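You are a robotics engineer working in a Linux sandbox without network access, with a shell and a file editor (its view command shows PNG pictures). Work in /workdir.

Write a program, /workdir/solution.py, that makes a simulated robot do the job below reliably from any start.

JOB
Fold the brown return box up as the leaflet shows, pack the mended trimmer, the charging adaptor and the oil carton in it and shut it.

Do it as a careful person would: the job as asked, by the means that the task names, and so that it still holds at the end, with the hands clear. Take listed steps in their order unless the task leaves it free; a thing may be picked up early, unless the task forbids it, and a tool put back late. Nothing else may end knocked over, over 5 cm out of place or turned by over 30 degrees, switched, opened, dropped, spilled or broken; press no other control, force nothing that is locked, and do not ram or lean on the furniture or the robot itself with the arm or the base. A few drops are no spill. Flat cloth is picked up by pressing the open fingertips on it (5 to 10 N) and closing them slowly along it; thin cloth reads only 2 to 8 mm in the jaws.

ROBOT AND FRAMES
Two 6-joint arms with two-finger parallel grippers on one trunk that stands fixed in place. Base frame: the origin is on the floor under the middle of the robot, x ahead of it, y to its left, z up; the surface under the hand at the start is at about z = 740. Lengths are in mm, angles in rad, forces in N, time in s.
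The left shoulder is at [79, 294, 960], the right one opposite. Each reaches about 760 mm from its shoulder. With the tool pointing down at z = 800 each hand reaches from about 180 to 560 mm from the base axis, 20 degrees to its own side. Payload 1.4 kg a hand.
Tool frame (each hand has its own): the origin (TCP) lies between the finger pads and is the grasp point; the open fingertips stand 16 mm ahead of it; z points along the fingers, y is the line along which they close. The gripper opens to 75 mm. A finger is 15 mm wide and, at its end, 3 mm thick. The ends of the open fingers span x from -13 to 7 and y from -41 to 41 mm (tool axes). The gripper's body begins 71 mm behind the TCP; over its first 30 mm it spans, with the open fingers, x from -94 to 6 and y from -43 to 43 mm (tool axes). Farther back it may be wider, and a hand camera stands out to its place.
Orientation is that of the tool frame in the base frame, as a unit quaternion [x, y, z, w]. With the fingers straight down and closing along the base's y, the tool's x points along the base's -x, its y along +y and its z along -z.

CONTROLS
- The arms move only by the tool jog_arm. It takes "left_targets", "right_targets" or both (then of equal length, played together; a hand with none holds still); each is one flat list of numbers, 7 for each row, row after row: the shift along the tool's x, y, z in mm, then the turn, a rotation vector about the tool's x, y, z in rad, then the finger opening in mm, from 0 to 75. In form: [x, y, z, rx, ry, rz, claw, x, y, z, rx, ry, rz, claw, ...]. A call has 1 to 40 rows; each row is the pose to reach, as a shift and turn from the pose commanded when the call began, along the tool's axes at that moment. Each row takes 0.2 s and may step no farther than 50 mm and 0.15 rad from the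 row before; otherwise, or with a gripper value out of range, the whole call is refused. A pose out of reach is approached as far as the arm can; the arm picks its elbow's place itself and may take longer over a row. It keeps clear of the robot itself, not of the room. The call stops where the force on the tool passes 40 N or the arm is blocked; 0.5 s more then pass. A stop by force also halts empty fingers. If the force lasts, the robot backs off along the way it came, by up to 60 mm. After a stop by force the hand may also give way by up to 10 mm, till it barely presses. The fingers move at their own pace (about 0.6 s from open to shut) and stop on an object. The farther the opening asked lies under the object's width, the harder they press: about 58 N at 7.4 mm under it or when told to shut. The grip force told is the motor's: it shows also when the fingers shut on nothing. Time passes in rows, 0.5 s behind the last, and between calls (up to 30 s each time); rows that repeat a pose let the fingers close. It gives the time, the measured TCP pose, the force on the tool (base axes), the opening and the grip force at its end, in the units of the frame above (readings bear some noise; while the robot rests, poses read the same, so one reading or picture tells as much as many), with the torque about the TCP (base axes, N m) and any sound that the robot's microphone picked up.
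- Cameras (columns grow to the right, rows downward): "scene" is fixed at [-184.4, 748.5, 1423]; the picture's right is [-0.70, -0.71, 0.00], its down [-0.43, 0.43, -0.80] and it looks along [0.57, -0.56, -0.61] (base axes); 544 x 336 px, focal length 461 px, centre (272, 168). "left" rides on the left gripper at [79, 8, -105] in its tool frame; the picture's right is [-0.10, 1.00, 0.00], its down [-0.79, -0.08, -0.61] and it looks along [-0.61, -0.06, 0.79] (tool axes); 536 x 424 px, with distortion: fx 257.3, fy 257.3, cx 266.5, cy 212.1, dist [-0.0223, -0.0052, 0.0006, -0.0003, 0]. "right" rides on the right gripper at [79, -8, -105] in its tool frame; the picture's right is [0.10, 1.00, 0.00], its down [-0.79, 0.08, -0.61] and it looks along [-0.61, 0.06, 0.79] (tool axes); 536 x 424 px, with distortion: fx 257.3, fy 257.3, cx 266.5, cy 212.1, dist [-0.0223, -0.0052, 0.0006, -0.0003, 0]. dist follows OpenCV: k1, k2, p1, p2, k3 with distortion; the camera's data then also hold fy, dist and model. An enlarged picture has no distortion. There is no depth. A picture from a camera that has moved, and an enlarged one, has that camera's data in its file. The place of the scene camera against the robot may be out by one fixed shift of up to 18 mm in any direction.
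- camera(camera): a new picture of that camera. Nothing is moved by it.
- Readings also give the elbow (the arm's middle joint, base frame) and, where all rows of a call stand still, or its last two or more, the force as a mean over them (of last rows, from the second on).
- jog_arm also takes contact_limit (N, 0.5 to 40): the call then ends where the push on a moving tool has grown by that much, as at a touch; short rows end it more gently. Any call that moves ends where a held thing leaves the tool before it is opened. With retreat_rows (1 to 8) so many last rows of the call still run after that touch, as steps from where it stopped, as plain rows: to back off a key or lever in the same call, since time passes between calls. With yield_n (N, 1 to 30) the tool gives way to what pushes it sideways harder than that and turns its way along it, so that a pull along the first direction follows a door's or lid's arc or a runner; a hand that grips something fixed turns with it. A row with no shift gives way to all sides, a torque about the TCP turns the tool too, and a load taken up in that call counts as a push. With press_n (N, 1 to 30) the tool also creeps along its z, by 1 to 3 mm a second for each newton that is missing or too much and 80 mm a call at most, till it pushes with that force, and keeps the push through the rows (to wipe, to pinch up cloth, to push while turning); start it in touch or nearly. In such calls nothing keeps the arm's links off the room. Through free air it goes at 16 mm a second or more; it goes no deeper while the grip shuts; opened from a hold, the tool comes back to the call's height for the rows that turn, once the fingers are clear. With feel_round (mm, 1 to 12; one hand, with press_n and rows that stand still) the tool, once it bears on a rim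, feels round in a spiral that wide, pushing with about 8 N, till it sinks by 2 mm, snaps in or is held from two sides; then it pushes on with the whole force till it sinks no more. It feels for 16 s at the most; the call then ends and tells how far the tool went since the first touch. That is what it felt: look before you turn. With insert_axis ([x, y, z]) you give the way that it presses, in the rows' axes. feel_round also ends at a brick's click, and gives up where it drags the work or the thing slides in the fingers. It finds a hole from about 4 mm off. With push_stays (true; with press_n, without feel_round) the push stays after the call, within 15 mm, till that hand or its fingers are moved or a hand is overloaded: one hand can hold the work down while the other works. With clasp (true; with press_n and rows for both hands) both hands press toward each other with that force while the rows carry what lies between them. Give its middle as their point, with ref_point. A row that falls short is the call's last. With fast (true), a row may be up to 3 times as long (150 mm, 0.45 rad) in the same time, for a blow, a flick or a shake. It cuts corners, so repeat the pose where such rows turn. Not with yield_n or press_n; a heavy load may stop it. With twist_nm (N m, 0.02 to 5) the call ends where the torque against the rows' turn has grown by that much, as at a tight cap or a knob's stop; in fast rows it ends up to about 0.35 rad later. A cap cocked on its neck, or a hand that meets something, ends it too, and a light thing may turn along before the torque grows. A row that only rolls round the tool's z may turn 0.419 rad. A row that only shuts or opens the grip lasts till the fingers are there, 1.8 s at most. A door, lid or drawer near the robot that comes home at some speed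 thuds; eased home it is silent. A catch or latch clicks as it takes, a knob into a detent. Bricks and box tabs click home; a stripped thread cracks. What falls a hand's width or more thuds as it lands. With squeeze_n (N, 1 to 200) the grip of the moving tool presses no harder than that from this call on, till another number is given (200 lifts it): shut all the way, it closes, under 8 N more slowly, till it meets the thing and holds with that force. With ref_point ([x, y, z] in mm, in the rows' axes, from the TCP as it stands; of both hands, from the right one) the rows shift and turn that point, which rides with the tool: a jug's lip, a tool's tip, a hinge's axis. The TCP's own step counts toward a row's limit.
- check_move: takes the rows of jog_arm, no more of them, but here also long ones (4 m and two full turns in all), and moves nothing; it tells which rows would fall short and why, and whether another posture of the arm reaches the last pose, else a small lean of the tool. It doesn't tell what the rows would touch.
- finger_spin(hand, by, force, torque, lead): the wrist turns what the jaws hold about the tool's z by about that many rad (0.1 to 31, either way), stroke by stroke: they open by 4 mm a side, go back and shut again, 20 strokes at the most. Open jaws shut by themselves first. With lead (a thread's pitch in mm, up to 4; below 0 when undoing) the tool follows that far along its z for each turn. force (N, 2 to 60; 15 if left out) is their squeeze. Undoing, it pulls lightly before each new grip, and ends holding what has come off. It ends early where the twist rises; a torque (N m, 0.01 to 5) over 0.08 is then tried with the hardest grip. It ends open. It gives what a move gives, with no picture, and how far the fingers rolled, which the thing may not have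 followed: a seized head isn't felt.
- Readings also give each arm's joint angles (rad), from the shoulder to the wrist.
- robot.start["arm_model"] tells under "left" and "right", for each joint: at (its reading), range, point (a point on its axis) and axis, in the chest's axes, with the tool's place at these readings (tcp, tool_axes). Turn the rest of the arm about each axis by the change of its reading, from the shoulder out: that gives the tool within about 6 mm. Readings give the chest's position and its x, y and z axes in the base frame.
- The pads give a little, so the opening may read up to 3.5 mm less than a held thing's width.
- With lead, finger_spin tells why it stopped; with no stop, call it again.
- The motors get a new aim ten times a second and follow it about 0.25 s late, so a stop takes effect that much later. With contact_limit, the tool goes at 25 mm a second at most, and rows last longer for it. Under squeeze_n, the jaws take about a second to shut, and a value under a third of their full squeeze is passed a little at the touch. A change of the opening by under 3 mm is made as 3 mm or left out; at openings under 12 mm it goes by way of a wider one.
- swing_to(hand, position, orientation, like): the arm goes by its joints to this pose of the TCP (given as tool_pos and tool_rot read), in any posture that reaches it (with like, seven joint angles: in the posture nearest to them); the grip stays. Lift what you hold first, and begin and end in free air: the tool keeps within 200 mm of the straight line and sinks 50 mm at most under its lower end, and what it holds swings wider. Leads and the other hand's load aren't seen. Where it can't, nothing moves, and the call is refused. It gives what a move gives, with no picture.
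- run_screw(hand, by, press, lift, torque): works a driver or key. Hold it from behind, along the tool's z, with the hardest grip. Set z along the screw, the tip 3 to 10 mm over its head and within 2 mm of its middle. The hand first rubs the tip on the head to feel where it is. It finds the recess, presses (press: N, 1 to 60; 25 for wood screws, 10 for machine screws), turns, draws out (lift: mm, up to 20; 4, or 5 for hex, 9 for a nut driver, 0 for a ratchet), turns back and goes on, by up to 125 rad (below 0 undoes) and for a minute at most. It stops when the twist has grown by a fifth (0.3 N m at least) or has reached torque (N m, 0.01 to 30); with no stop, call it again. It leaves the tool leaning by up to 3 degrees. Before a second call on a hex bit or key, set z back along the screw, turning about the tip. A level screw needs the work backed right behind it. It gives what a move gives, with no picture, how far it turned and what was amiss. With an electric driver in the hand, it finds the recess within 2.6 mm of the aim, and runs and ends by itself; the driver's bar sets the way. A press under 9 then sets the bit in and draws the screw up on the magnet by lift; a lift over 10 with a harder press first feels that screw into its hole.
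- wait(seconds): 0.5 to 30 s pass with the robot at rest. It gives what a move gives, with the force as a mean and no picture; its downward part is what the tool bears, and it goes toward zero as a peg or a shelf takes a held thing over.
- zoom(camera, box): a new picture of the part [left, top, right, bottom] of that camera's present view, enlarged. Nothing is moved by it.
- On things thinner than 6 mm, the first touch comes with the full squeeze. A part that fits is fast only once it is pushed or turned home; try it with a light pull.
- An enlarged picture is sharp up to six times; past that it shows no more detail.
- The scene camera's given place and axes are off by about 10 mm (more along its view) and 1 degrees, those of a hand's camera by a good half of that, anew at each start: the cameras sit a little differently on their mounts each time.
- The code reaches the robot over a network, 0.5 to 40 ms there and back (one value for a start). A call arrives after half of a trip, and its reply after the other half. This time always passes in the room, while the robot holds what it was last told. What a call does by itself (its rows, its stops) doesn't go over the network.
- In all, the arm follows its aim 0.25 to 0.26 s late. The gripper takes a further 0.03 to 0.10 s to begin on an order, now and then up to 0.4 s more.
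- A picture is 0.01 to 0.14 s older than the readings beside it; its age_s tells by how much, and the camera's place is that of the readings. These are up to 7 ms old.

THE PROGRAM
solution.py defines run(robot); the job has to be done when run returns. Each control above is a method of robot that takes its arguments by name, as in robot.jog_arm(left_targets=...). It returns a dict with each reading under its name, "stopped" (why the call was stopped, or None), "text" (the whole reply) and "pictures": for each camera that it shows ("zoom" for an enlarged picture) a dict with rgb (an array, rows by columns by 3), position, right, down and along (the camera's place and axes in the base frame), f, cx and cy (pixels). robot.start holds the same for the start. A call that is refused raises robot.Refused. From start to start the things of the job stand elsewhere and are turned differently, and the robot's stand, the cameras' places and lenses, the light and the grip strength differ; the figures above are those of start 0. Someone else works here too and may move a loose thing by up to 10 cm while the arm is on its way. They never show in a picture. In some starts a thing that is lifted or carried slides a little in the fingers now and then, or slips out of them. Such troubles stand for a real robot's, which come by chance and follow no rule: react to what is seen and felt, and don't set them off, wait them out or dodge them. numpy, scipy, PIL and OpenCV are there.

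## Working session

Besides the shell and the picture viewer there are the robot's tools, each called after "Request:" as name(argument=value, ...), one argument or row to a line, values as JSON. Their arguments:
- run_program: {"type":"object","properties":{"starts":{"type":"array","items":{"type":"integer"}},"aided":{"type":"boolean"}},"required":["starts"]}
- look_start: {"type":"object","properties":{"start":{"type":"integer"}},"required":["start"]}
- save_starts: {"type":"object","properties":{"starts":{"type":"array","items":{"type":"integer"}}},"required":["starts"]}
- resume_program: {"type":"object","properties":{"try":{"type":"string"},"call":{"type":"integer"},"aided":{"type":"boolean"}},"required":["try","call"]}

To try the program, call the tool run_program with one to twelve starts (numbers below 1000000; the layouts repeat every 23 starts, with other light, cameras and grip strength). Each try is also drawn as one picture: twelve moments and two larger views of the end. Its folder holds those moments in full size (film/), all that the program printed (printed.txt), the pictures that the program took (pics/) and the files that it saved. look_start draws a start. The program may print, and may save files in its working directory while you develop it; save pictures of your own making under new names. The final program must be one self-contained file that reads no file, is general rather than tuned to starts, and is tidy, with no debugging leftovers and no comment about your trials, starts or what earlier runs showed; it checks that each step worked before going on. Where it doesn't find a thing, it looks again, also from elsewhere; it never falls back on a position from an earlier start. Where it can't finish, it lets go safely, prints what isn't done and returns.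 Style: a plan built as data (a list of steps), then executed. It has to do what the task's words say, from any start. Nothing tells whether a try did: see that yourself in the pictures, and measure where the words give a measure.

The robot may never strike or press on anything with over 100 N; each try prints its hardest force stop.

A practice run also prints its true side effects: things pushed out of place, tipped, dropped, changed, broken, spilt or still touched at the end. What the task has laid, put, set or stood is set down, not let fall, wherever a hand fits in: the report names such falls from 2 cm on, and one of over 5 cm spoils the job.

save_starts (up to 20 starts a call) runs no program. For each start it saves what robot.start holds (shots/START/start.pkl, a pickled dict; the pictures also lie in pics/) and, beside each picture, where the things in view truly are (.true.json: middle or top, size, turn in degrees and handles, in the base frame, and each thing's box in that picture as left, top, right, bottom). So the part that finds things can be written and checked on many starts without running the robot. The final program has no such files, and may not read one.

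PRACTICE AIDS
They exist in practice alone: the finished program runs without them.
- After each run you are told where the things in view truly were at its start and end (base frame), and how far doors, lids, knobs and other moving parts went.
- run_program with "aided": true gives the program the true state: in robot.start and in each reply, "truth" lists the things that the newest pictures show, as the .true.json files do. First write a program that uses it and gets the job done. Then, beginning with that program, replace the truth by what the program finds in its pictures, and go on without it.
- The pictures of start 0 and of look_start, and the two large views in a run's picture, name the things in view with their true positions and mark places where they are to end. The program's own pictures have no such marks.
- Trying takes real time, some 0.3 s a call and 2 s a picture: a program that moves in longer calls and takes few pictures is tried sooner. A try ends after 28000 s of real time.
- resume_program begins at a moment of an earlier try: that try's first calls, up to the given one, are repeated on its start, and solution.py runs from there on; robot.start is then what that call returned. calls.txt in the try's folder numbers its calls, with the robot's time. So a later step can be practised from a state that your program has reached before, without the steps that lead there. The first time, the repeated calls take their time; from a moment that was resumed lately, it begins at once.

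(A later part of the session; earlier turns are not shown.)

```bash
        bins=np.arange(-.4,.7,.01),np.arange(-.7,.2,.01); counts=np.histogram2d(*np.log(pixels[:,::2]/pixels[:,1:2]).T,bins=bins)[0]
        counts=np.sqrt(cv2.GaussianBlur(counts,(0,0),2)); score=counts+np.roll(counts,(-33,12),(0,1))
        centre,radius=((-.08,-.25),.16) if known is None else (known,.05); casts=lattice(bins[0][:-1]+.005,bins[1][:-1]+.005)
        return casts[np.where(np.linalg.norm(casts-centre,axis=1)>radius,-1,score.ravel()).argmax()]
    def project(self,points):
        """Pixels of points in the camera's frame."""
        x,y=np.moveaxis(points[...,:2]/np.maximum(points[...,2:],1e-3),-1,0); k1,k2,p1,p2,k3=self.dist; r2=np.minimum(x*x+y*y,3); k=1+r2*(k1+r2*(k2+r2*k3))
        return np.clip(np.stack([x*k+2*p1*x*y+p2*(r2+2*x*x),y*k+p1*(r2+2*y*y)+2*p2*x*y],-1)*self.focal+self.centre,-4000,4000)
    def onto(self,camera,pixels,height):
        """Where the sight lines through these pixels meet a level plane."""
        q=(pixels-self.centre)/self.focal; one=np.ones((len(q),1))
        for _ in range(4): q=q-(self.project(np.c_[q,one])-pixels)/self.focal
        rays=np.c_[q,one]@camera[:3,:3].T; return camera[:3,3]+rays*((height-camera[2,3])/np.minimum(rays[:,2:],-1e-3))
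    def shows(self,pixels,margin=3): return ((pixels>margin)&(pixels<self.size-1-margin)).all(-1)&(self.at(self.mask,pixels)==0)
    def at(self,image,pixels):
        q=np.clip(np.round(pixels),0,self.size-1).astype(int); return image[q[...,1],q[...,0]]
    def fill(self,hulls,grow=0):
        """The pixels covered by the convex hulls of these point sets in the camera's frame."""
        image=np.zeros_like(self.mask)
        for points in hulls:
            points=points[points[:,2]>5]
            if len(points)>2: cv2.fillConvexPoly(image,cv2.convexHull((self.project(points)*8).astype(np.int32)),1,shift=3)
        return cv2.dilate(image,cv2.getStructuringElement(cv2.MORPH_ELLIPSE,(2*grow+1,2*grow+1))) if grow else image
    def find_edges(self,image,pixels,normals,radius,either=False,along=1.2):
        """How far along each normal the image drops (or, with either, steps), and how strongly."""
        tangents=normals[:,::-1]*[-1,1]; line=normals[:,None]*np.arange(-radius-4,radius+4.1,.5)[:,None]; profile=0
        for k in range(-2,3):
            q=((pixels+tangents*k*along)[:,None]+line).astype(np.float32)
            profile=profile+cv2.remap(image,q[...,0],q[...,1],cv2.INTER_LINEAR,borderMode=cv2.BORDER_REPLICATE)/5
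        k=np.arange(-8,9)*.5; kernel=-k*np.exp(-k*k/2.42); kernel/=kernel[kernel>0].sum()
        step=cv2.filter2D(profile,-1,kernel[None].astype(np.float32))[:,8:-8]; size=np.abs(step)
        strength=np.where(np.reshape(either,(-1,1)),size,step)/(cv2.dilate(np.abs(profile),np.ones((1,13),np.uint8))[:,8:-8]+4)
        d=np.arange(-radius,radius+.1,.5); rows=np.arange(len(pixels)); i=(strength*np.exp(-(d/radius)**2/2.42)).argmax(1); found=(i>0)&(i<len(d)-1); i=np.clip(i,1,len(d)-2)
        for _ in range(2): i=np.clip(i-1+np.argmax([size[rows,i+j] for j in (-1,0,1)],0),1,len(d)-2)
        a,b,c=[size[rows,i+j] for j in (-1,0,1)]
        return d[i]+.5*np.clip((a-c)/np.minimum(2*(a-2*b+c),-1e-6),-.5,.5),np.where(found&(strength[rows,i]>.1),strength[rows,i],0)
def solve(residuals,x,mean,prior,weights,scale):
    """Robust Gauss-Newton with a Gaussian prior: the estimate, its residuals and its covariance."""
    information=np.linalg.inv(prior)
    for _ in range(3):
        r=residuals(x); J=np.stack([(residuals(x+e)-r)/.02 for e in np.eye(len(x))*.02],1); w=weights/(1+(r/scale)**2)**2
        H=J.T@(J*w[:,None])+information; x=x-np.linalg.solve(H,J.T@(w*r)+information@(x-mean))
    return x,residuals(x),np.linalg.inv(H)
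FINGER=np.array([(7,0,16),(-4,0,16),(7,3,16),(-4,3,16),(7,7.5,-12),(-28,7.5,-16),(-28,0,-16),(7,0,-66),(9,26,-66),(-58,0,-48),(-58,26,-50),(-58,0,-66)])
PALM=np.array([(x,y,z) for x in (-94,9) for y in (-52,52) for z in (-50 if x<0 else -64,-101)])
TIP_LINES=[((6.5,2.3,14.5),(6.5,6.2,-8),9),((6.5,7.4,-12.5),(6.5,13.2,-26),4),((6.5,.3,15.9),(6.5,1.9,15.9),3),((4.5,-.3,16.3),(-3.5,-.3,16.3),4),((-6,-.3,14.6),(-16,-.3,3),5)]
def hand_hulls(width): return [(FINGER+EV*width/2)*[1,s,1] for s in (-1,1)]+[PALM]
def fit_mount(view,mount):
    """The camera's pose on the tool from the outline of the open fingertips, and the share of that outline that fits."""
    points=np.concatenate([np.linspace(a,b,n) for a,b,n in TIP_LINES])+38.2*EV; lines=np.array([unit(np.subtract(b,a)) for a,b,n in TIP_LINES for _ in range(n)])
    side=np.repeat([-1,1],len(points)); flip=np.c_[side**2,side,side**2]; points,lines=np.r_[points,points]*flip,np.r_[lines,lines]*flip
    def outline(x):
        T=inv(mount@untwist(x)); p=view.project(xf(T,points)); n=unit(view.project(xf(T,points+lines))-p)[:,::-1]*[1,-1]
        return p,n*np.sign(((p-view.project(xf(T,flip*[2,40.5,-8])))*n).sum(1))[:,None]
    def residuals(x): return ((view.project(xf(inv(mount@untwist(x)),points))-found)*n).sum(1)
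    x=zero=np.zeros(6); p,n=outline(x); shifts=np.arange(-45,46); log=np.log(cv2.GaussianBlur(view.light,(0,0),1.)+8); q=np.round(p).astype(int)[:,:,None,None]
    slope=sum(cv2.Sobel(log,-1,1-k,k)[q[:,1]+shifts[:,None],q[:,0]+shifts]/8*n[:,k,None,None] for k in (0,1))
    a,b=[np.clip(slope[side==s],-.08,.08).mean(0).astype(np.float32) for s in (-1,1)]
    i=np.unravel_index((a+cv2.dilate(b,np.ones((13,31),np.uint8))).argmax(),a.shape)
    j=np.unravel_index((b-9*((np.abs(shifts-shifts[i[0]])[:,None]>6)|(np.abs(shifts-shifts[i[1]])>15))).argmax(),b.shape)
    found=p+np.where(side[:,None]<0,shifts[[i[1],i[0]]],shifts[[j[1],j[0]]]); prior=np.diag([6,6,6,.4,.4,.8])**2; x,r,_=solve(residuals,x,zero,prior,4.*side**2,100)
    for radius in (3,2,1.5):
        p,n=outline(x); off,strength=view.find_edges(cv2.GaussianBlur(view.light,(0,0),.6),p,-n,radius); found=p-n*off[:,None]
        x,r,_=solve(residuals,x,zero,prior,(strength>0)*6.,radius/2)
    good=(strength>0)&(np.abs(r)<.8); return mount@untwist(x),min(good[side==s].mean() for s in (-1,1))
def make_edges(pitch=5.):
    """Samples along all outlines: panel, point, outward normal, and the panel that folds there (0 at a cut edge)."""
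    rows=[]
    for index,outline in [(i,PANELS[n].outline) for i,n in enumerate(NAMES)]+[(0,slot) for slot in SLOTS]:
        for a,b in zip(outline,np.roll(outline,-1,0)):
            length=np.linalg.norm(b-a); along=(b-a)/length; normal=along[::-1]*[1,-1]; count=round((length-2)/pitch)
            for point in a+along*(1+(length-2)*(np.arange(count)[:,None]+.5)/max(count,1)):
                beside=[i for i,n in enumerate(NAMES) if i!=index and inside(PANELS[n].outline,(point+normal*.6)[None])[0]]
                rows.append((index,*point,0,*normal,0,max(index,*beside) if beside else 0))
    rows=np.array(rows); return rows[:,0].astype(int),rows[:,1:4],rows[:,4:7],rows[:,7].astype(int)
EDGE_PANEL,EDGE_POINT,EDGE_NORMAL,EDGE_FOLD=make_edges()
def card_in_line(poses,eye,points,own,beyond=False):
    """Which sight lines from the eye meet another panel before their points (or, with beyond, at or past them)."""
    met=np.zeros(len(points),bool)
    for i,(name,T) in enumerate(poses.items()):
        e,p=xf(inv(T),eye),xf(inv(T),points); drop=e[2]-p[:,2]; s=e[2]/np.where(np.abs(drop)<1e-6,1e-6,drop); past=(s-1)*np.linalg.norm(p-e,axis=1)
        crossing=(past>-4 if beyond else (past<-1.5)&(s>0))&(own!=i)&~met
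        if crossing.any(): met[crossing]=inside(PANELS[name].outline,(e+(p[crossing]-e)*s[crossing,None])[:,:2])
    return met
class Edges:
    """The edges of the named panels that the box does not hide from an eye, in the box frame."""
    def __init__(self,angles,eye,names=NAMES):
        poses=panel_poses(angles); fold=np.array([angles.get(n,0.) for n in NAMES])[EDGE_FOLD]
        index=np.flatnonzero(np.isin(EDGE_PANEL,[NAMES.index(n) for n in names])&((EDGE_FOLD==0)|(fold>25)&(fold<135))); own,fold=EDGE_PANEL[index],fold[index]
        T=np.array(list(poses.values()))[own]; normals=np.einsum('nij,nj->ni',T[:,:3,:3],EDGE_NORMAL[index])
        sight=unit(eye-self.placed(T,EDGE_POINT[index])); face=np.sign((sight*T[:,:3,2]).sum(1))
        cut_seen=((sight*normals).sum(1)>.25)&(fold==0); cut_lit=cut_seen&(normals[:,2]>.55)
        local=EDGE_POINT[index]+np.outer(np.where(cut_lit,-face,face),UP*CARD/2)-EDGE_NORMAL[index]*((face>0)*np.tan(np.radians(fold/2))*CARD/2)[:,None]
        points=self.placed(T,local); inward=np.where(cut_lit[:,None],T[:,:3,2]*face[:,None],-normals)
        seen=~(card_in_line(poses,eye,points,own)|card_in_line(poses,eye,points+inward*2.5,own))
        self.own,self.local,self.points,self.inward=own[seen],local[seen],points[seen],inward[seen]; self.along=np.cross(T[:,:3,2],normals)[seen]
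        self.outward=unit(np.cross(self.along,sight[seen])); facing=(self.outward*self.inward).sum(1); self.outward*=-np.sign(facing)[:,None]; self.grazing=np.abs(facing)<.12
        self.on_card=card_in_line(poses,eye,self.points+self.outward*2.5,self.own,beyond=True); self.either=self.on_card&~(cut_seen&~cut_lit)[seen]
    @staticmethod
    def placed(T,local): return np.einsum('nij,nj->ni',T[:,:3,:3],local)+T[:,:3,3]
    def moved(self,angles,rows): return self.placed(np.array(list(panel_poses(angles).values()))[self.own[rows]],self.local[rows])
    def match(self,view,camera,radius):
        """The samples in view, their normals in the picture, where the picture has them, and how much each counts."""
        T=inv(camera); p=view.project(xf(T,self.points)); t=view.project(xf(T,self.points+self.along))-p; length=np.linalg.norm(t,axis=1)+1e-9
        n=t[:,::-1]*[1,-1]/length[:,None]; n*=np.sign(((view.project(xf(T,self.points+self.outward))-p)*n).sum(1))[:,None]
        shown=view.shows(p,4)&(view.at(view.mask,p+n*.6*radius)==0)&(view.at(view.mask,p-n*.6*radius)==0)
        rows=np.flatnonzero(shown&(xf(T,self.points)[:,2]>25)&(length>.1)&~self.grazing); p,n=p[rows],n[rows]
        off,strength=view.find_edges(view.brown,p,n,radius,self.either[rows],2.) if len(rows) else np.zeros((2,0))
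        return rows,n,p+n*off[:,None],np.minimum(strength/.35,1),np.minimum(length[rows]*1.25,1)
def search_box(view,camera,angles,names,span,step,yaws,pull=0.):
    """The shift and turn of the box in its own frame at which its outline best parts card from table."""
    edges=Edges(angles,camera[:3,3],names); rim=~edges.on_card; points,out=edges.points[rim][::2],edges.outward[rim][::2]*(2+step*.6)
    core=card_points(angles,set(NAMES)-set(names),0)[::9]; weights=np.r_[np.ones(len(points)),-np.ones(len(points)),np.full(len(core),.5)]
    points=np.r_[points-out,points+out,core]; shifts=lattice(*[np.arange(-span,span+1,step)]*2,[0]); T=inv(camera); best=(-np.inf,None)
    for yaw in yaws:
        seen=xf(T,points@rz(yaw).T)+(shifts@T[:3,:3].T)[:,None]; p=view.project(seen)
        score=(view.at(view.card,p)*(view.shows(p)&(seen[...,2]>25)))@weights-pull*(np.linalg.norm(shifts,axis=1)+3*abs(yaw))
        if score.max()>best[0]: best=(score.max(),pose(shifts[score.argmax()],rz(yaw)))
    return best[1]
Sighting=namedtuple('Sighting','step covariance angles good share')
def fit_box(view,camera,prior,angles,radii,names=NAMES,free=()):
    """Fits the edges to the picture: a step of the camera in the box frame, and the free fold angles."""
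    x=mean=np.r_[np.zeros(6),[angles.get(n,0.) for n in free]]; spread=np.eye(len(x))*9.; spread[:6,:6]=prior
    def folds(x): return {**angles,**dict(zip(free,x[6:]))}
    def residuals(x): return ((view.project(xf(inv(camera@untwist(x)),edges.moved(folds(x),rows) if free else edges.points[rows]))-found)*normals).sum(1)
    for radius in radii:
        now=camera@untwist(x); edges=Edges(folds(x),now[:3,3],names); rows,normals,found,strength,size=edges.match(view,now,radius)
        if len(rows)<8: return Sighting(np.zeros(6),prior,angles,0,0.)
        rim=~edges.on_card[rows]; x,r,covariance=solve(residuals,x,mean,spread,strength*size*np.where(rim,1,.3)/(radius/4+.5)**2,radius/2)
    good=(strength>0)&(np.abs(r)<1.4); weight=np.where(rim,1,.25)
    return Sighting(x[:6],covariance[:6,:6],folds(x),int(good.sum()),good@weight/weight.sum())
def scan_fold(view,camera,angles,name,low,high):
    """The fold angle in this range at which a panel's edges and outline best agree with the picture."""
    moving=family(name); T=inv(camera); trials=np.arange(low,high+.1,2.); scores=[]
    def cover(angles,names):
        poses=panel_poses(angles); return view.fill([xf(T@poses[n],EDGE_POINT[EDGE_PANEL==NAMES.index(n)]) for n in names])
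    evidence=view.card*(view.mask==0)*(cover(angles,set(NAMES)-set(moving))==0)
    for angle in trials:
        trial={**angles,name:angle}; edges=Edges(trial,camera[:3,3],moving); rows,_,found,strength,size=edges.match(view,camera,2.5)
        off=np.linalg.norm(found-view.project(xf(T,edges.points[rows])),axis=1); scores.append((np.minimum(strength*1.4,1)*np.exp(-off**2/8)-.25)@size+(evidence*cover(trial,moving)).sum()/80)
    return float(trials[np.argmax(scores)])
def item_pixels(view,name):
    """The pixels of a thing's own colour, and all that may belong to it."""
    light=cv2.GaussianBlur(view.light,(0,0),1.); table=view.table&(view.mask==0)
    ground=(cv2.blur(light*table,(91,91))+1e-3*np.median(light))/(cv2.blur(table.astype(np.float32),(91,91))+1e-3)
    white=(view.red>.07)&(view.red<.34)&(view.blue>-.02)&(view.blue<.3)&(light>.75*ground); blue=view.blue>.45; green=(view.red<-.3)&~blue
    own,rest={'trimmer':(blue,white|(light<.45*ground)),'adaptor':(white&(light>1.1*ground),white),'oil carton':(green,view.red<-.14)}[name]
    return own&(view.mask==0),own|rest
def find_item(view,camera,name,allowed):
    """A thing's pose on the table from its outline, and how well the outline fits."""
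    own,whole=item_pixels(view,name); length,width,height=ITEMS[name].size; T=inv(camera); best=(None,0.)
    count,labels,stats,_=cv2.connectedComponentsWithStats(cv2.morphologyEx(own.astype(np.uint8),cv2.MORPH_CLOSE,np.ones((7,7),np.uint8)))
    evidence=np.where(whole,1.,-1.).astype(np.float32)*(view.mask==0)
    def cover(place): return view.fill([xf(T,item_points(name,on_table(*place)))])
    for label in np.argsort(-stats[1:,4])[:7]+1:
        blob=np.argwhere(labels==label)[:,::-1]; points=view.onto(camera,blob.astype(float),TABLE+.7*height)
        centre,(a,b),yaw=cv2.minAreaRect(points[:,:2].astype(np.float32))
        if not (.45*length<max(a,b)<length+45 and .5*width<min(a,b)<width+40 and allowed(np.array(centre))): continue
        hull=np.zeros_like(view.mask); cv2.fillConvexPoly(hull,cv2.convexHull(blob),1); votes=np.maximum(evidence,2.*hull-1); fits=[]
        for start in (yaw,yaw+90) if name=='adaptor' else (yaw+90*(b>a),):
            place=np.array([*centre,start]); score=(votes*cover(place)).sum()
            for size in (8,8,4,4,2,2,1):
                for move in np.r_[np.eye(3),-np.eye(3)]*size:
                    trial=place+rz(place[2])@move; value=(votes*cover(trial)).sum()
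                    if value>score: place,score=trial,value
            fits.append((score,*place))
        score,*place=max(fits); covered=cover(place); ring=cv2.dilate(covered,np.ones((11,11),np.uint8))-cv2.dilate(covered,np.ones((3,3),np.uint8))
        corners=view.project(xf(T,item_points(name,on_table(*place)))); area=max(cv2.contourArea(cv2.convexHull(corners.astype(np.float32))),covered.sum())
        quality=score/area-(ring*(own|(view.blue>.45)&(view.mask==0))).sum()/max(ring.sum(),1)*1.5
        if quality>best[1]: best=(on_table(*place),quality)
    return best
TABLE_X,TABLE_Y=np.arange(100,900,5.),np.arange(-600,700,5.)
def from_above(view,camera,*images):
    """Which cells of the table's plane are in view, and the images at these cells."""
    seen=xf(inv(camera),np.stack(np.meshgrid(TABLE_X,TABLE_Y,TABLE,indexing='ij'),-1)[:,:,0]); p=view.project(seen); shown=view.shows(p)&(seen[...,2]>50)
    return shown,*[view.at(image,p) for image in images]
def find_leaflet(view,camera):
    """The ends of the leaflet's foot: the straight line at which the table gives way to white. None if it is not seen."""
    shown,red,blue,light,table=from_above(view,camera,view.red,view.blue,view.light,view.table)
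    white=shown&(red>.06)&(red<.34)&(blue>-.04)&(light>1.25*np.roll(light,3,0)); foot=white&np.roll(shown&table,3,0)&(TABLE_X>450)[:,None]
    columns=np.flatnonzero(foot.any(0)); points=np.c_[TABLE_X[foot.argmax(0)[columns]],TABLE_Y[columns]]; best=points[:0]
    for slope in np.arange(-.5,.5,.01):
        level=points@[1,-slope]; near=np.abs(level[:,None]-level)<5
        if len(points) and near.sum(1).max()>len(best): best=points[near[near.sum(1).argmax()]]
    if len(best)<25: return None
    line=np.polyfit(best[:,1],best[:,0],1); low,high=np.percentile(best[:,1],(2,98)); ends=np.array([min(low-8,high-410),max(high+8,low+410)])
    return np.c_[np.polyval(line,ends)-3,ends]
class Tracker:
    """A Kalman filter over the box's place and each arm's error: joint offsets, a shift, and a rest that fades as it moves."""
    REST=np.array([1.5,1.5,1.2,.5,.5,.35])
    ARM=np.r_[.7,1,1,3,2,3,6,6,5,REST]
    FIRST={'left':3,'right':18}
    ANCHOR={'left':pose([380,100,790],DOWN),'right':pose([380,-100,790],DOWN)}
    def __init__(self):
        self.x=np.zeros(33); self.P=np.diag(np.r_[30,30,5,self.ARM,self.ARM]**2); self.last={}
    def box(self): return on_table(*self.x[:3])
    def set_box(self,T,mm,degrees):
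        self.x[:3]=place_of(T); self.P[:3]=0; self.P[:,:3]=0; self.loosen(mm,degrees)
    def loosen(self,mm,degrees): self.P[:3,:3]+=np.diag([mm,mm,degrees])**2
    def true(self,hand,T,x=None):
        """Where the tool truly is when it reads T."""
        error=(self.x if x is None else x)[self.FIRST[hand]:]; anchor=self.ANCHOR[hand]; T=bend(hand,T,error[:6]); drift=(bend(hand,anchor,error[:6])-anchor)[:3,3]
        return pose(T[:3,3]-drift+error[6:9]+error[9:12],turn(error[12:15])@T[:3,:3])
    def reading(self,hand,wanted):
        """What the tool reads when it truly is at the wanted pose."""
        T=wanted
        for _ in range(3):
            true=self.true(hand,T); T=pose(T[:3,3]+wanted[:3,3]-true[:3,3],wanted[:3,:3]@true[:3,:3].T@T[:3,:3])
        return T
    def fade(self,hand,T):
        if hand in self.last:
            d=twist(inv(self.last[hand])@T); kept=np.exp(-np.linalg.norm([*d[:3]/250,*d[3:]/70,.08])); rest=slice(self.FIRST[hand]+9,self.FIRST[hand]+15)
            self.x[rest]*=kept; self.P[rest]*=kept; self.P[:,rest]*=kept; self.P[rest,rest]+=np.diag(self.REST**2*(1-kept**2))
        self.last[hand]=T
    def predict(self,hand,T,mount):
        """The camera's pose in the box frame, its Jacobian and its covariance."""
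        def camera(x): return inv(on_table(*x[:3]))@self.true(hand,T,x)@mount
        now=camera(self.x); J=np.zeros((6,33))
        for i in (0,1,2,*range(self.FIRST[hand],self.FIRST[hand]+15)): J[:,i]=twist(inv(now)@camera(self.x+np.eye(33)[i]*.05))/.05
        return now,J,J@self.P@J.T
    def update(self,J,prior,sighting):
        gain=self.P@J.T@np.linalg.inv(prior); self.x=self.x+gain@sighting.step; self.P=self.P-gain@(prior-sighting.covariance)@gain.T
E
cat > c_cell.py <<'E'
SECTION('Moving and looking')
TIP=(1.5,0,16)
class Way(namedtuple('Way','T width force at',defaults=(None,TIP))):
    """A waypoint in the box frame: the tool's pose, the opening, and the force that a point of the tool exerts."""
    def moved(self,d): return self._replace(T=shifted(self.T,d))
    def raised(self,height): return self.moved(UP*height).pushing(None)
    def pushing(self,force): return self._replace(force=force)
    def opened(self,width): return self._replace(width=width)
    def point(self): return xf(self.T,self.at)
def placed(point,R,at=TIP): return pose(point-R@np.asarray(at,float),R)
def lowest(tilt):
    """The x of the fingertip's corner that is lowest when the tool is tilted."""
    return 1.5 if tilt==0 else 7 if tilt>0 else -4
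Option=namedtuple('Option','hand ways cost grip')
Choice=namedtuple('Choice','work helper spare')
Rating=namedtuple('Rating','room caps option')
PARK={'left':[pose([290,400,930],rz(15)@DOWN),pose([200,520,960],rz(50)@DOWN)],'right':[pose([300,-290,930],DOWN),pose([240,-400,960],rz(-30)@DOWN)]}
class Cell:
    """The robot, and what it knows of the box and of the things round it."""
    def __init__(self,robot):
        self.robot=robot; self.reply=robot.start; self.tracker=Tracker(); self.mounts={}; self.casts={}; self.views={}; self.clicks=0
        self.commanded={hand:self.reading(hand) for hand in HANDS}; self.opening={hand:75. for hand in HANDS}
        self.angles=dict.fromkeys(NAMES[1:],0.); self.items={}; self.packed=set(); self.leaflet=np.zeros((0,3)); self.table_edge=0.; self.table=np.zeros((len(TABLE_X),len(TABLE_Y)),bool)
    def reading(self,hand): return pose(self.reply[hand+'_tool_pos'],Rotation.from_quat(self.reply[hand+'_tool_rot']).as_matrix())
    def box(self): return self.tracker.box()
    def true(self,hand): return self.tracker.true(hand,self.reading(hand))
    def width(self,hand): return self.reply[hand+'_width']
    def lag(self,hand,way): return way.point()-xf(inv(self.box())@self.true(hand),way.at)
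    def wait(self,seconds): self.reply=self.robot.wait(seconds=seconds)
    def command(self,hand,way):
        T=self.tracker.reading(hand,self.box()@way.T)
        return T if way.force is None else loaded(hand,T,self.box()[:3,:3]@way.force,way.at)
    def play(self,goals,step=40.,swivel=8.,rest=0,**options):
        """Plays lists of (pose, opening) for each hand together. False if the robot stopped short."""
        rows={hand:[] for hand in goals}; last=dict(self.commanded)
        for targets in zip(*goals.values()):
            d=np.array([twist(inv(last[hand])@T) for hand,(T,_) in zip(goals,targets)])
            count=int(max(np.linalg.norm(d[:,:3],axis=1).max()/step,np.linalg.norm(d[:,3:],axis=1).max()/swivel))+1
            for hand,(T,width) in zip(goals,targets):
                rows[hand]+=[(between(last[hand],T,(i+1)/count),width) for i in range(count)]; last[hand]=T
        rows={hand:r+r[-1:]*rest for hand,r in rows.items()}
        for first in range(0,len(rows[next(iter(rows))]),40):
            part={hand:r[first:first+40] for hand,r in rows.items()}
            for hand in part:
                steps=[(twist(inv(self.commanded[hand])@T),width) for T,width in part[hand]]
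                options[hand+'_targets']=[float(x) for d,width in steps for x in (*d[:3],*np.radians(d[3:]),np.clip(width,0,75))]
            self.reply=self.robot.jog_arm(**options); self.clicks+=self.reply['text'].count('click')
            for hand in part: self.commanded[hand],self.opening[hand]=part[hand][-1]
            if self.reply['stopped'] or 'out of reach' in self.reply['text']:
                self.commanded.update({hand:self.reading(hand) for hand in (HANDS if self.reply['stopped'] else part)})
                return False
        return True
    def slipped(self): return 'left the tool' in (self.reply['stopped'] or '')
    def move(self,hand,*ways,**options): return self.play({hand:[(self.command(hand,way),way.width) for way in ways]},**options)
    def go(self,hand,*ways,**options):
        """Moves an empty hand through the ways, and insists on getting there."""
        for way in ways:
            if not (self.move(hand,way,**options) or self.move(hand,way,**options) or np.linalg.norm(self.lag(hand,way))<15): raise Trouble('the %s hand is held up'%hand)
    def settle(self,hand,way,within=1.,axes=(1,1,1)):
        """Moves there and takes out the arm's lag. Returns the offset that this takes."""
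        offset=np.zeros(3); self.go(hand,way,rest=1)
        for _ in range(3):
            lag=self.lag(hand,way)*axes
            if np.linalg.norm(lag)<within: break
            offset+=lag; self.move(hand,way.moved(offset),rest=1)
        return offset
    def follow(self,hand,ways,push=(0,0,0),most=11.,within=3.5,**options):
        """Leads the soft arm through the ways, pushing harder where it lags. Returns the last push."""
        push=np.array(push,float); R=self.box()[:3,:3]
        for way in ways:
            for _ in range(3):
                if not self.move(hand,way.pushing(push+(0 if way.force is None else way.force)),rest=1,**options):
                    if self.slipped(): continue
                    raise Trouble('the %s hand is blocked'%hand)
                lag=self.lag(hand,way); size=np.linalg.norm(lag)+1e-9
                push+=R.T@np.linalg.solve(compliance(hand,self.reading(hand),way.at)+.3*np.eye(3),R@lag)*max(0,1-1/size); push*=most/max(most,np.linalg.norm(push))
                if size<within: break
        return push
    def back_off(self,hand,lift=60):
        T=self.reading(hand); width=min(self.width(hand)+20,75)
        for goal in (T,shifted(T,UP*lift/3),shifted(T,UP*lift)): self.play({hand:[(goal,width)]},step=20,rest=1)
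    def things(self,skip=()): return np.concatenate([self.leaflet]+[item_points(name,T,12) for name,T in self.items.items() if name not in skip])
    def obstacles(self,skip=()): return np.r_[xf(self.box(),card_points(self.angles,skip)),self.things(skip)]
    def room(self,hand,T,width,points):
        """The least room that an arm has to spare at T, in mm, and its capsules."""
        arm=posture(hand,T); caps=capsules(arm,T,width); limit=min(3*joint_room(arm),arm.reach)
        if limit<0: return limit-20,caps
        body=np.r_[hand_bulk(T,width),caps]; high=np.r_[body[:4],caps[4:]]; floor=(np.minimum(high[:,2],high[:,5])-high[:,6]).min()-TABLE
        tips=[x-self.table_edge-8 for x,_,z in xf(T,[(0,-width/2,16),(0,width/2,16)]) if z<TABLE+7]
        return min(3*joint_room(arm)-15,arm.reach-8,trunk_gap(caps)-8,floor-6,point_gap(body,points)-6,*tips),caps
    def rate(self,option,points):
        box=self.box(); room,swept=99.,[]
        for way in option.ways:
            T=box@way.T; spare,caps=self.room(option.hand,T,way.width,points); room=min(room,spare); swept.append(caps)
            if room<-15: break
            if way.force is not None:
                T=loaded(option.hand,T,box[:3,:3]@way.force,way.at); arm=posture(option.hand,T); swept.append(capsules(arm,T,way.width))
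                room=min(room,3*min(joint_room(arm),arm.reach)-9,trunk_gap(swept[-1])-12)
        return Rating(min(room,25),np.array(swept),option)
    def ranked(self,options,points,keep=12):
        """The ratings of the best options, by spare room less cost."""
        best=[]
        for option in sorted(options,key=lambda o:o.cost):
            if len(best)>=keep and 25-option.cost<=best[keep-1].room-best[keep-1].option.cost: break
            rating=self.rate(option,points)
            if rating.room>-8: best=sorted(best+[rating],key=lambda r:r.option.cost-r.room)
        return best[:keep]
    def choose(self,work,helpers=None,skip=(),helper_skip=()):
        """The best pair of an option for the working hand and one for the other hand, which is parked if it has no task."""
        helpers=helpers or [Option(hand,[Way(inv(self.box())@T,75)],3.*i,None) for hand in HANDS for i,T in enumerate(PARK[hand])]
        ratings=self.ranked(work,self.obstacles(skip)); points=self.obstacles(helper_skip); best,choice=-np.inf,None
        partners={hand:self.ranked([o for o in helpers if o.hand!=hand],points,60) for hand in {r.option.hand for r in ratings}}
        for a in ratings:
            for b in partners[a.option.hand]:
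                cost=a.option.cost+b.option.cost
                if min(a.room,b.room)-cost>best:
                    room=min(a.room,b.room,arm_gap(a.caps[:,None],b.caps[None])-10)
                    if room>-8 and room-cost>best: best,choice=room-cost,Choice(a.option,b.option,room)
        if choice is None: raise Trouble('the arms do not reach there')
        return choice
    def travel(self,ways,skip=(),**options):
        """Takes the hands through free air to their ways, by the first route that has room."""
        points=self.obstacles(skip); start=dict(self.commanded); goal={**start,**{hand:self.command(hand,way) for hand,way in ways.items()}}; best=(-np.inf,None)
        routes=[[goal]]+[[{**start,hand:goal[hand]},goal] for hand in ways]+[[{**start,hand:T},{**goal,hand:T},goal] for hand in ways for T in PARK[hand]]
        for lift,route in product((0,50,110),routes):
            path={hand:[start[hand]] for hand in HANDS}
            for a,b in zip([start]+route,route):
                turns={hand:(posture(hand,b[hand]).joints-posture(hand,a[hand]).joints)*JOINT_SIGN for hand in HANDS}; count=int(np.abs(list(turns.values())).max()/6)+4
                for hand,t in product(HANDS,np.arange(1,count+1)/count):
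                    T=bend(hand,a[hand],turns[hand]*t) if t<1 else b[hand]; height=a[hand][2,3]*(1-t)+b[hand][2,3]*t+lift*(a[hand] is not b[hand])*min(1,4*t,4*(1-t))
                    path[hand].append(shifted(T,UP*max(height-T[2,3],0)))
            rooms=[]
            for poses in zip(*path.values()):
                (left,caps),(right,other_caps)=[self.room(hand,T,75 if hand in ways else self.opening[hand],points) for hand,T in zip(HANDS,poses)]; rooms.append((left,right,arm_gap(caps,other_caps)-10))
            rooms=np.array(rooms); spare=(rooms-np.minimum(np.minimum(rooms[0],rooms[-1])-3,10)).min()
            if spare>best[0]: best=(spare,path)
            if spare>=0: break
        if best[0]<-14: raise Trouble('there is no free way for the arms')
        if not self.play({hand:[(T,way.width) for T in best[1][hand][1:]] for hand,way in ways.items()},step=45,rest=1,**options):
            if any(np.linalg.norm(self.lag(hand,way))>20 for hand,way in ways.items()): raise Trouble('an arm was stopped on its way')
    def camera(self,hand): return self.true(hand)@self.mounts.get(hand,MOUNT[hand])
    def view(self,hand):
        """A new picture from a hand, with what the robot hides masked."""
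        view=View(self.robot.camera(camera=hand)['pictures'][hand],self.casts.get(hand)); self.tracker.fade(hand,self.reading(hand))
        if hand not in self.mounts and self.width(hand)>72:
            mount,share=fit_mount(view,MOUNT[hand])
            if share>.85: self.mounts[hand]=mount
        T=inv(self.camera(hand)); other=self.true(OTHER[hand]); width=self.width(OTHER[hand]); cube=lattice(*[(-.8,.8)]*3)
        links=[np.r_[c[:3]+cube*c[6],c[3:6]+cube*c[6]] for c in capsules(posture(OTHER[hand],other),other,width)[6:]]+[xf(other,hull) for hull in hand_hulls(width)]
        view.mask=view.fill([xf(T@self.true(hand),hull) for hull in hand_hulls(self.width(hand))],5)|view.fill([xf(T,link) for link in links],10)
        view.mask|=view.fill([xf(T,item_points(name,self.items[name])) for name in self.packed],3)
        self.views[hand]=view; return view
    def sight(self,hand,angles,names=NAMES,free=(),search=None,widest=30):
        """Fits the box to a hand's last picture, after a coarse search if asked. Returns the tracker as it would be then."""
        view=self.views[hand]; tracker=copy.deepcopy(self.tracker); arm=hand,self.reading(hand),self.mounts.get(hand,MOUNT[hand])
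        if search:
            span,step,yaws=search; moved=tracker.box()@search_box(view,inv(tracker.box())@self.camera(hand),angles,names,span,step,yaws,.15)
            tracker.x[:3]=place_of(moved); tracker.loosen(step,step/3)
        camera,J,prior=tracker.predict(*arm); radius=np.clip(2.6*np.sqrt(np.trace(prior[:3,:3])),6,widest)
        sighting=fit_box(view,camera,prior,angles,[r for r in (30,22,16,10,6,3,2.5) if r<=radius],names,free); tracker.update(J,prior,sighting)
        return tracker,sighting
    def look(self,hand,folds=None,far=False):
        """Finds the box, and measures the folds {name: (low, high)}, in a new picture. False if the picture does not fit."""
        folds=folds or {}; self.view(hand); self.tracker.loosen(2,.5); unknown={n for name in folds for n in family(name)}; names=[n for n in NAMES if n not in unknown]
        best=None
        for search in [None,(25,5,range(-8,9,2)),(130,10,range(-24,25,4))]+[(240,12,range(-44,45,4))]*far:
            tracker,sighting=self.sight(hand,self.angles,names,search=search)
            if best is None or sighting.good*sighting.share>1.15*best[1].good*best[1].share: best=tracker,sighting
            if best[1].good>=40 and best[1].share>.75: break
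        tracker,sighting=best
        if sighting.good<25 or sighting.share<.5: return False
        self.casts.setdefault(hand,self.views[hand].cast); self.tracker=tracker; camera=inv(self.box())@self.camera(hand)
        for name in list(folds)*min(len(folds),2): self.angles[name]=scan_fold(self.views[hand],camera,self.angles,name,*folds[name])
        if folds: self.angles=self.sight(hand,self.angles,free=list(folds),widest=3)[1].angles
        return True
    def viewpoints(self,hand,target,height=130):
        """Options for a hand to look at a point of the box frame from above."""
        options=[]
        for yaw,tilt,rise in product(range(-180,180,30),(0,15,30),(0,60)):
            R=rz(yaw)@DOWN@ry(-tilt); aim=unit(R@MOUNT[hand][:3,:3]@[0,-.3,1]); eye=target+aim*(height+rise+110)/aim[2]
            options.append(Option(hand,[Way(placed(eye,R,MOUNT[hand][:3,3]),75)],tilt*.4+rise*.05+abs(yaw)*.03,(yaw,tilt,rise)))
        return options
    def locate(self,hand,folds=None):
        """Looks for the box from where the hand is and, failing that, from higher up."""
        if self.look(hand,folds): return
        start=Way(inv(self.box())@self.true(hand),self.opening[hand])
        for rating in self.ranked(self.viewpoints(hand,40*EV,170),self.obstacles())[:9:4]:
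            self.travel({hand:rating.option.ways[0]})
            if self.look(hand,folds,far=True):
                self.travel({hand:start}); return
        raise Trouble('the box is not to be seen')
    def bears(self,points):
        """Which points of the base frame lie where the table top has been seen."""
        i,j=[np.clip(np.searchsorted(axis,points[...,k]),0,len(axis)-1) for k,axis in enumerate((TABLE_X,TABLE_Y))]; return self.table[i,j]
    def spot(self,hand,names,least=.55):
        """Looks for these things in a hand's last picture. Returns {name: (pose, quality)} of those that it shows."""
        def allowed(point): return self.bears(point) and np.linalg.norm(self.leaflet[:,:2]-point,axis=1).min(initial=99)>20
        found={name:find_item(self.views[hand],self.camera(hand),name,allowed) for name in names}
        return {name:(T,quality) for name,(T,quality) in found.items() if quality>least}
E
sed -i 's/^from collections import namedtuple/import copy\nfrom collections import namedtuple/' a_geo.py
cat > d_survey.py <<'E'
SECTION('The steps')
def survey(cell):
    """Finds the blank, the table top, the leaflet and the things to pack."""
    found={}; feet=[]; edges=[]; blank=False; top=np.zeros_like(cell.table)
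    for x,y,z,tilt in ((300,195,1000,0),(410,170,1010,24),(340,230,1030,12),(280,150,1010,-8)):
        cell.travel({hand:Way(inv(cell.box())@pose([x,side*y,z],DOWN@ry(-tilt)),75) for hand,side in zip(HANDS,(1,-1))})
        for hand in HANDS:
            if not blank: cell.tracker.set_box(on_table(420,130,15),15,3)
            seen=cell.look(hand,far=not blank); blank|=seen
            if not seen: continue
            view,camera=cell.views[hand],cell.camera(hand); shown,table,card=from_above(view,camera,view.table,view.card>.5); feet.append(find_leaflet(view,camera))
            green=cv2.morphologyEx((shown&table).astype(np.uint8),cv2.MORPH_OPEN,np.ones((5,5),np.uint8))>0; top|=green; first=green.argmax(0); columns=np.arange(len(first))
            rim=green.any(0)&(first>3)&shown[first-4,columns]&~card[first-2,columns]&(TABLE_X[first]<400)&(np.abs(TABLE_Y-50)<300)
            edges+=list(TABLE_X[first[rim]]); cell.table=cv2.fillConvexPoly(top.astype(np.uint8),cv2.convexHull(np.argwhere(top)[:,::-1]),1)>0
            for name,(T,quality) in cell.spot(hand,ITEMS).items():
                if quality>found.get(name,(None,0))[1]: found[name]=T,quality
        feet=[foot for foot in feet if foot is not None]
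        if feet and tilt>0 and len(found)==len(ITEMS) and len(cell.mounts)==2: break
    if not blank or not feet: raise Trouble('the %s is not to be seen'%('leaflet' if blank else 'blank'))
    start,end=min(feet,key=lambda foot:foot[1,1]-foot[0,1]); back=np.r_[unit(end-start)[::-1]*[1,-1]*.5,1]
    cell.leaflet=np.array([(*point,TABLE)+back*height for point in np.linspace(start,end,25) for height in range(0,271,18)])
    nearest=TABLE_X[top.any(1).argmax()]; edges=[x for x in edges if x<nearest+35]
    cell.table_edge=np.median(edges) if len(edges)>25 else nearest; cell.items={name:T for name,(T,_) in found.items()}
E
cd ..; cat > ts.py <<'E'
import sys,pickle,glob,time
SECTION=lambda s:None
exec(''.join(open('src/'+f).read() for f in 'a_geo.py b_see.py c_cell.py d_survey.py'.split()))
np.set_printoptions(precision=2,suppress=True,linewidth=200)
from vt import truth,trueB
TN={'trimmer':'mended trimmer','adaptor':'charging adaptor','oil carton':'oil carton'}
class Done(Exception): pass
def test(s):
    data=pickle.load(open(f'runs/064_start{s}/survey.pkl','rb')); start=pickle.load(open(f'shots/{s}/start.pkl','rb')); i=[-1]; log=[]
    class R:
        def camera(m,camera): return data[min(i[0],1)*2+HANDS.index(camera)][1]
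    r=R(); r.start=start; c=Cell(r)
    def travel(ways): i[0]+=1; c.reply=data[min(i[0],1)*2][1]
    c.travel=travel; sight=c.sight; spot=c.spot
    def s2(*a,**k): t,g=sight(*a,**k); log.append('%s%d/%.2f'%(a[0][0] if not k.get('search') else '>',g.good,g.share)); return t,g
    def s3(h,n):
        f=spot(h,n,0); log.append('['+' '.join('%s%.2f'%(k[0],q) for k,(_,q) in f.items())+']'); return {k:v for k,v in f.items() if v[1]>.55}
    c.sight=s2; c.spot=s3; t=time.time(); survey(c); T=truth(s); B=trueB(s); D=B@inv(c.box())
    err={n[0]:(lambda e:np.r_[e[:2],(e[2]+90)%180-90].round().astype(int).tolist())(place_of(inv(on_table(*T[TN[n]]['centre'][:2],T[TN[n]]['yaw']))@D@P)) for n,P in c.items.items()}
    print(s,'box',(place_of(c.box())-place_of(B)).round(1),'edge',c.table_edge,'foot',c.leaflet[[0,-16],:2].round().astype(int).tolist(),err,'n',i[0]+1,'%.0fs'%(time.time()-t)); 
    if V: print('    ',' '.join(log))
    return c
if __name__=='__main__':
    V=True; env={}
    for s in map(int,sys.argv[1:] or '0 2 7 8 10 11 12 14 15 16 19 20'.split()):
        try: c=test(s); env[s]={k:getattr(c,k) for k in('leaflet','table_edge','table','items')}
        except Trouble as e: print(s,e)
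    if len(env)>8: pickle.dump(env,open('tmp/env.pkl','wb'))
E
timeout 550 python3 ts.py
```

```text
Traceback (most recent call last):
  File "/workdir/ts.py", line 26, in <module>
    try: c=test(s); env[s]={k:getattr(c,k) for k in('leaflet','table_edge','table','items')}
           ~~~~^^^
  File "/workdir/ts.py", line 18, in test
    c.sight=s2; c.spot=s3; t=time.time(); survey(c); T=truth(s); B=trueB(s); D=B@inv(c.box())
                                          ~~~~~~^^^
  File "<string>", line 606, in survey
  File "<string>", line 562, in look
  File "<string>", line 542, in view
  File "<string>", line 422, in reading
KeyError: 'left_tool_pos'
```

```bash
cd /workdir; ls; wc -l src/* dev/*; cat ts.py; cat vt.py
```

```text
__pycache__
b.sh
dev
dry.py
dv.py
fmap.py
p.sh
pics
r.sh
runs
shots
solution.py
src
start0
t1.py
t10.py
t11.py
t2.py
t3.py
t4.py
t5.py
t6.py
t7.py
t8.py
t9.py
tmp
tools.py
ts.py
v.sh
vt.py
   159 src/a_geo.py
   239 src/b_see.py
   199 src/c_cell.py
    23 src/d_survey.py
     1 dev/_state.py
    83 dev/_x.py
   240 dev/acts.py
    41 dev/base0.py
   176 dev/cell.py
    75 dev/debug.py
    16 dev/e1.py
    25 dev/e10.py
    31 dev/e11.py
    26 dev/e12.py
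    18 dev/e13.py
     5 dev/e14.py
    23 dev/e15.py
     4 dev/e16.py
     2 dev/e17.py
     2 dev/e18.py
     2 dev/e19.py
    31 dev/e2.py
     2 dev/e20.py
     2 dev/e21.py
     4 dev/e22.py
     5 dev/e23.py
     3 dev/e24.py
     5 dev/e25.py
    18 dev/e26.py
    35 dev/e27.py
    63 dev/e28.py
    62 dev/e29.py
    28 dev/e3.py
    12 dev/e30.py
     4 dev/e31.py
     7 dev/e32.py
     4 dev/e33.py
     7 dev/e34.py
    24 dev/e4.py
    34 dev/e5.py
    15 dev/e6.py
    26 dev/e7.py
    18 dev/e8.py
    19 dev/e9.py
    67 dev/fitcol.py
    85 dev/kin.py
    79 dev/lid.py
    27 dev/prim.py
    81 dev/rig.py
    79 dev/rig2.py
   216 dev/see.py
    39 dev/track.py
  2491 total
import sys,pickle,glob,time
SECTION=lambda s:None
exec(''.join(open('src/'+f).read() for f in 'a_geo.py b_see.py c_cell.py d_survey.py'.split()))
np.set_printoptions(precision=2,suppress=True,linewidth=200)
from vt import truth,trueB
TN={'trimmer':'mended trimmer','adaptor':'charging adaptor','oil carton':'oil carton'}
class Done(Exception): pass
def test(s):
    data=pickle.load(open(f'runs/064_start{s}/survey.pkl','rb')); start=pickle.load(open(f'shots/{s}/start.pkl','rb')); i=[-1]; log=[]
    class R:
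        def camera(m,camera): return data[min(i[0],1)*2+HANDS.index(camera)][1]
    r=R(); r.start=start; c=Cell(r)
    def travel(ways): i[0]+=1; c.reply=data[min(i[0],1)*2][1]
    c.travel=travel; sight=c.sight; spot=c.spot
    def s2(*a,**k): t,g=sight(*a,**k); log.append('%s%d/%.2f'%(a[0][0] if not k.get('search') else '>',g.good,g.share)); return t,g
    def s3(h,n):
        f=spot(h,n,0); log.append('['+' '.join('%s%.2f'%(k[0],q) for k,(_,q) in f.items())+']'); return {k:v for k,v in f.items() if v[1]>.55}
    c.sight=s2; c.spot=s3; t=time.time(); survey(c); T=truth(s); B=trueB(s); D=B@inv(c.box())
    err={n[0]:(lambda e:np.r_[e[:2],(e[2]+90)%180-90].round().astype(int).tolist())(place_of(inv(on_table(*T[TN[n]]['centre'][:2],T[TN[n]]['yaw']))@D@P)) for n,P in c.items.items()}
    print(s,'box',(place_of(c.box())-place_of(B)).round(1),'edge',c.table_edge,'foot',c.leaflet[[0,-16],:2].round().astype(int).tolist(),err,'n',i[0]+1,'%.0fs'%(time.time()-t)); 
    if V: print('    ',' '.join(log))
    return c
if __name__=='__main__':
    V=True; env={}
    for s in map(int,sys.argv[1:] or '0 2 7 8 10 11 12 14 15 16 19 20'.split()):
        try: c=test(s); env[s]={k:getattr(c,k) for k in('leaflet','table_edge','table','items')}
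        except Trouble as e: print(s,e)
    if len(env)>8: pickle.dump(env,open('tmp/env.pkl','wb'))
import json, numpy as np, cv2
from PIL import Image
def load(p):
    d=json.load(open(p+'.json')); d={k:(np.array(v) if isinstance(v,list) else v) for k,v in d.items()}
    d['rgb']=np.array(Image.open(p+'.png').convert('RGB')); return d
def camT(p):
    T=np.eye(4); R=np.c_[p['right'],p['down'],p['along']]; u,s,vt=np.linalg.svd(R); T[:3,:3]=u@vt; T[:3,3]=p['position']; return T
def proj(p,X,T=None):
    T=camT(p) if T is None else T
    c=(X-T[:3,3])@T[:3,:3]; x=c[...,0]/c[...,2]; y=c[...,1]/c[...,2]
    if 'dist' in p:
        k1,k2,p1,p2,k3=p['dist']; r2=np.minimum(x*x+y*y,4); f=1+k1*r2+k2*r2*r2
        x,y=x*f+2*p1*x*y+p2*(r2+2*x*x),y*f+p1*(r2+2*y*y)+2*p2*x*y
    return np.stack([p['f']*x+p['cx'],p.get('fy',p['f'])*y+p['cy']],-1)
def rect(ps,B,T=None,s=2.5,ur=(-170,170),vr=(-210,360),z=2.5):
    v,u=np.meshgrid(np.arange(vr[0],vr[1],1/s),np.arange(ur[0],ur[1],1/s))
    X=np.stack([u,v,u*0+z],-1)@B[:3,:3].T+B[:3,3]
    out=np.zeros(u.shape+(3,),np.uint8)
    for p in ps:
        q=(proj(p,X,T)-0.5).astype(np.float32); h,w=p['rgb'].shape[:2]
        im=cv2.remap(p['rgb'],q[...,0],q[...,1],cv2.INTER_CUBIC)
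        m=(q[...,0]>2)&(q[...,0]<w-3)&(q[...,1]>2)&(q[...,1]<h-3); out[m]=im[m]
    return out
def truth(s):
    T={}
    for c in ['scene','left','right']:
        for t in json.load(open(f'/workdir/shots/{s}/pics/000_{c}.true.json'))['things']: T[t['name'].replace('brown return box','').strip()]=t
    return T
def trueB(s):
    T=truth(s); b=T['']; yaw=np.radians(b['yaw'])
    if 'back wall' in T and 'inner wall' in T:
        d=np.array(T['back wall']['centre'])-np.array(T['inner wall']['centre']); yaw=np.arctan2(d[1],d[0])-np.pi/2
    B=np.eye(4);B[:2,:2]=[[np.cos(yaw),-np.sin(yaw)],[np.sin(yaw),np.cos(yaw)]];B[:3,3]=[b['centre'][0],b['centre'][1],740]; return B
```

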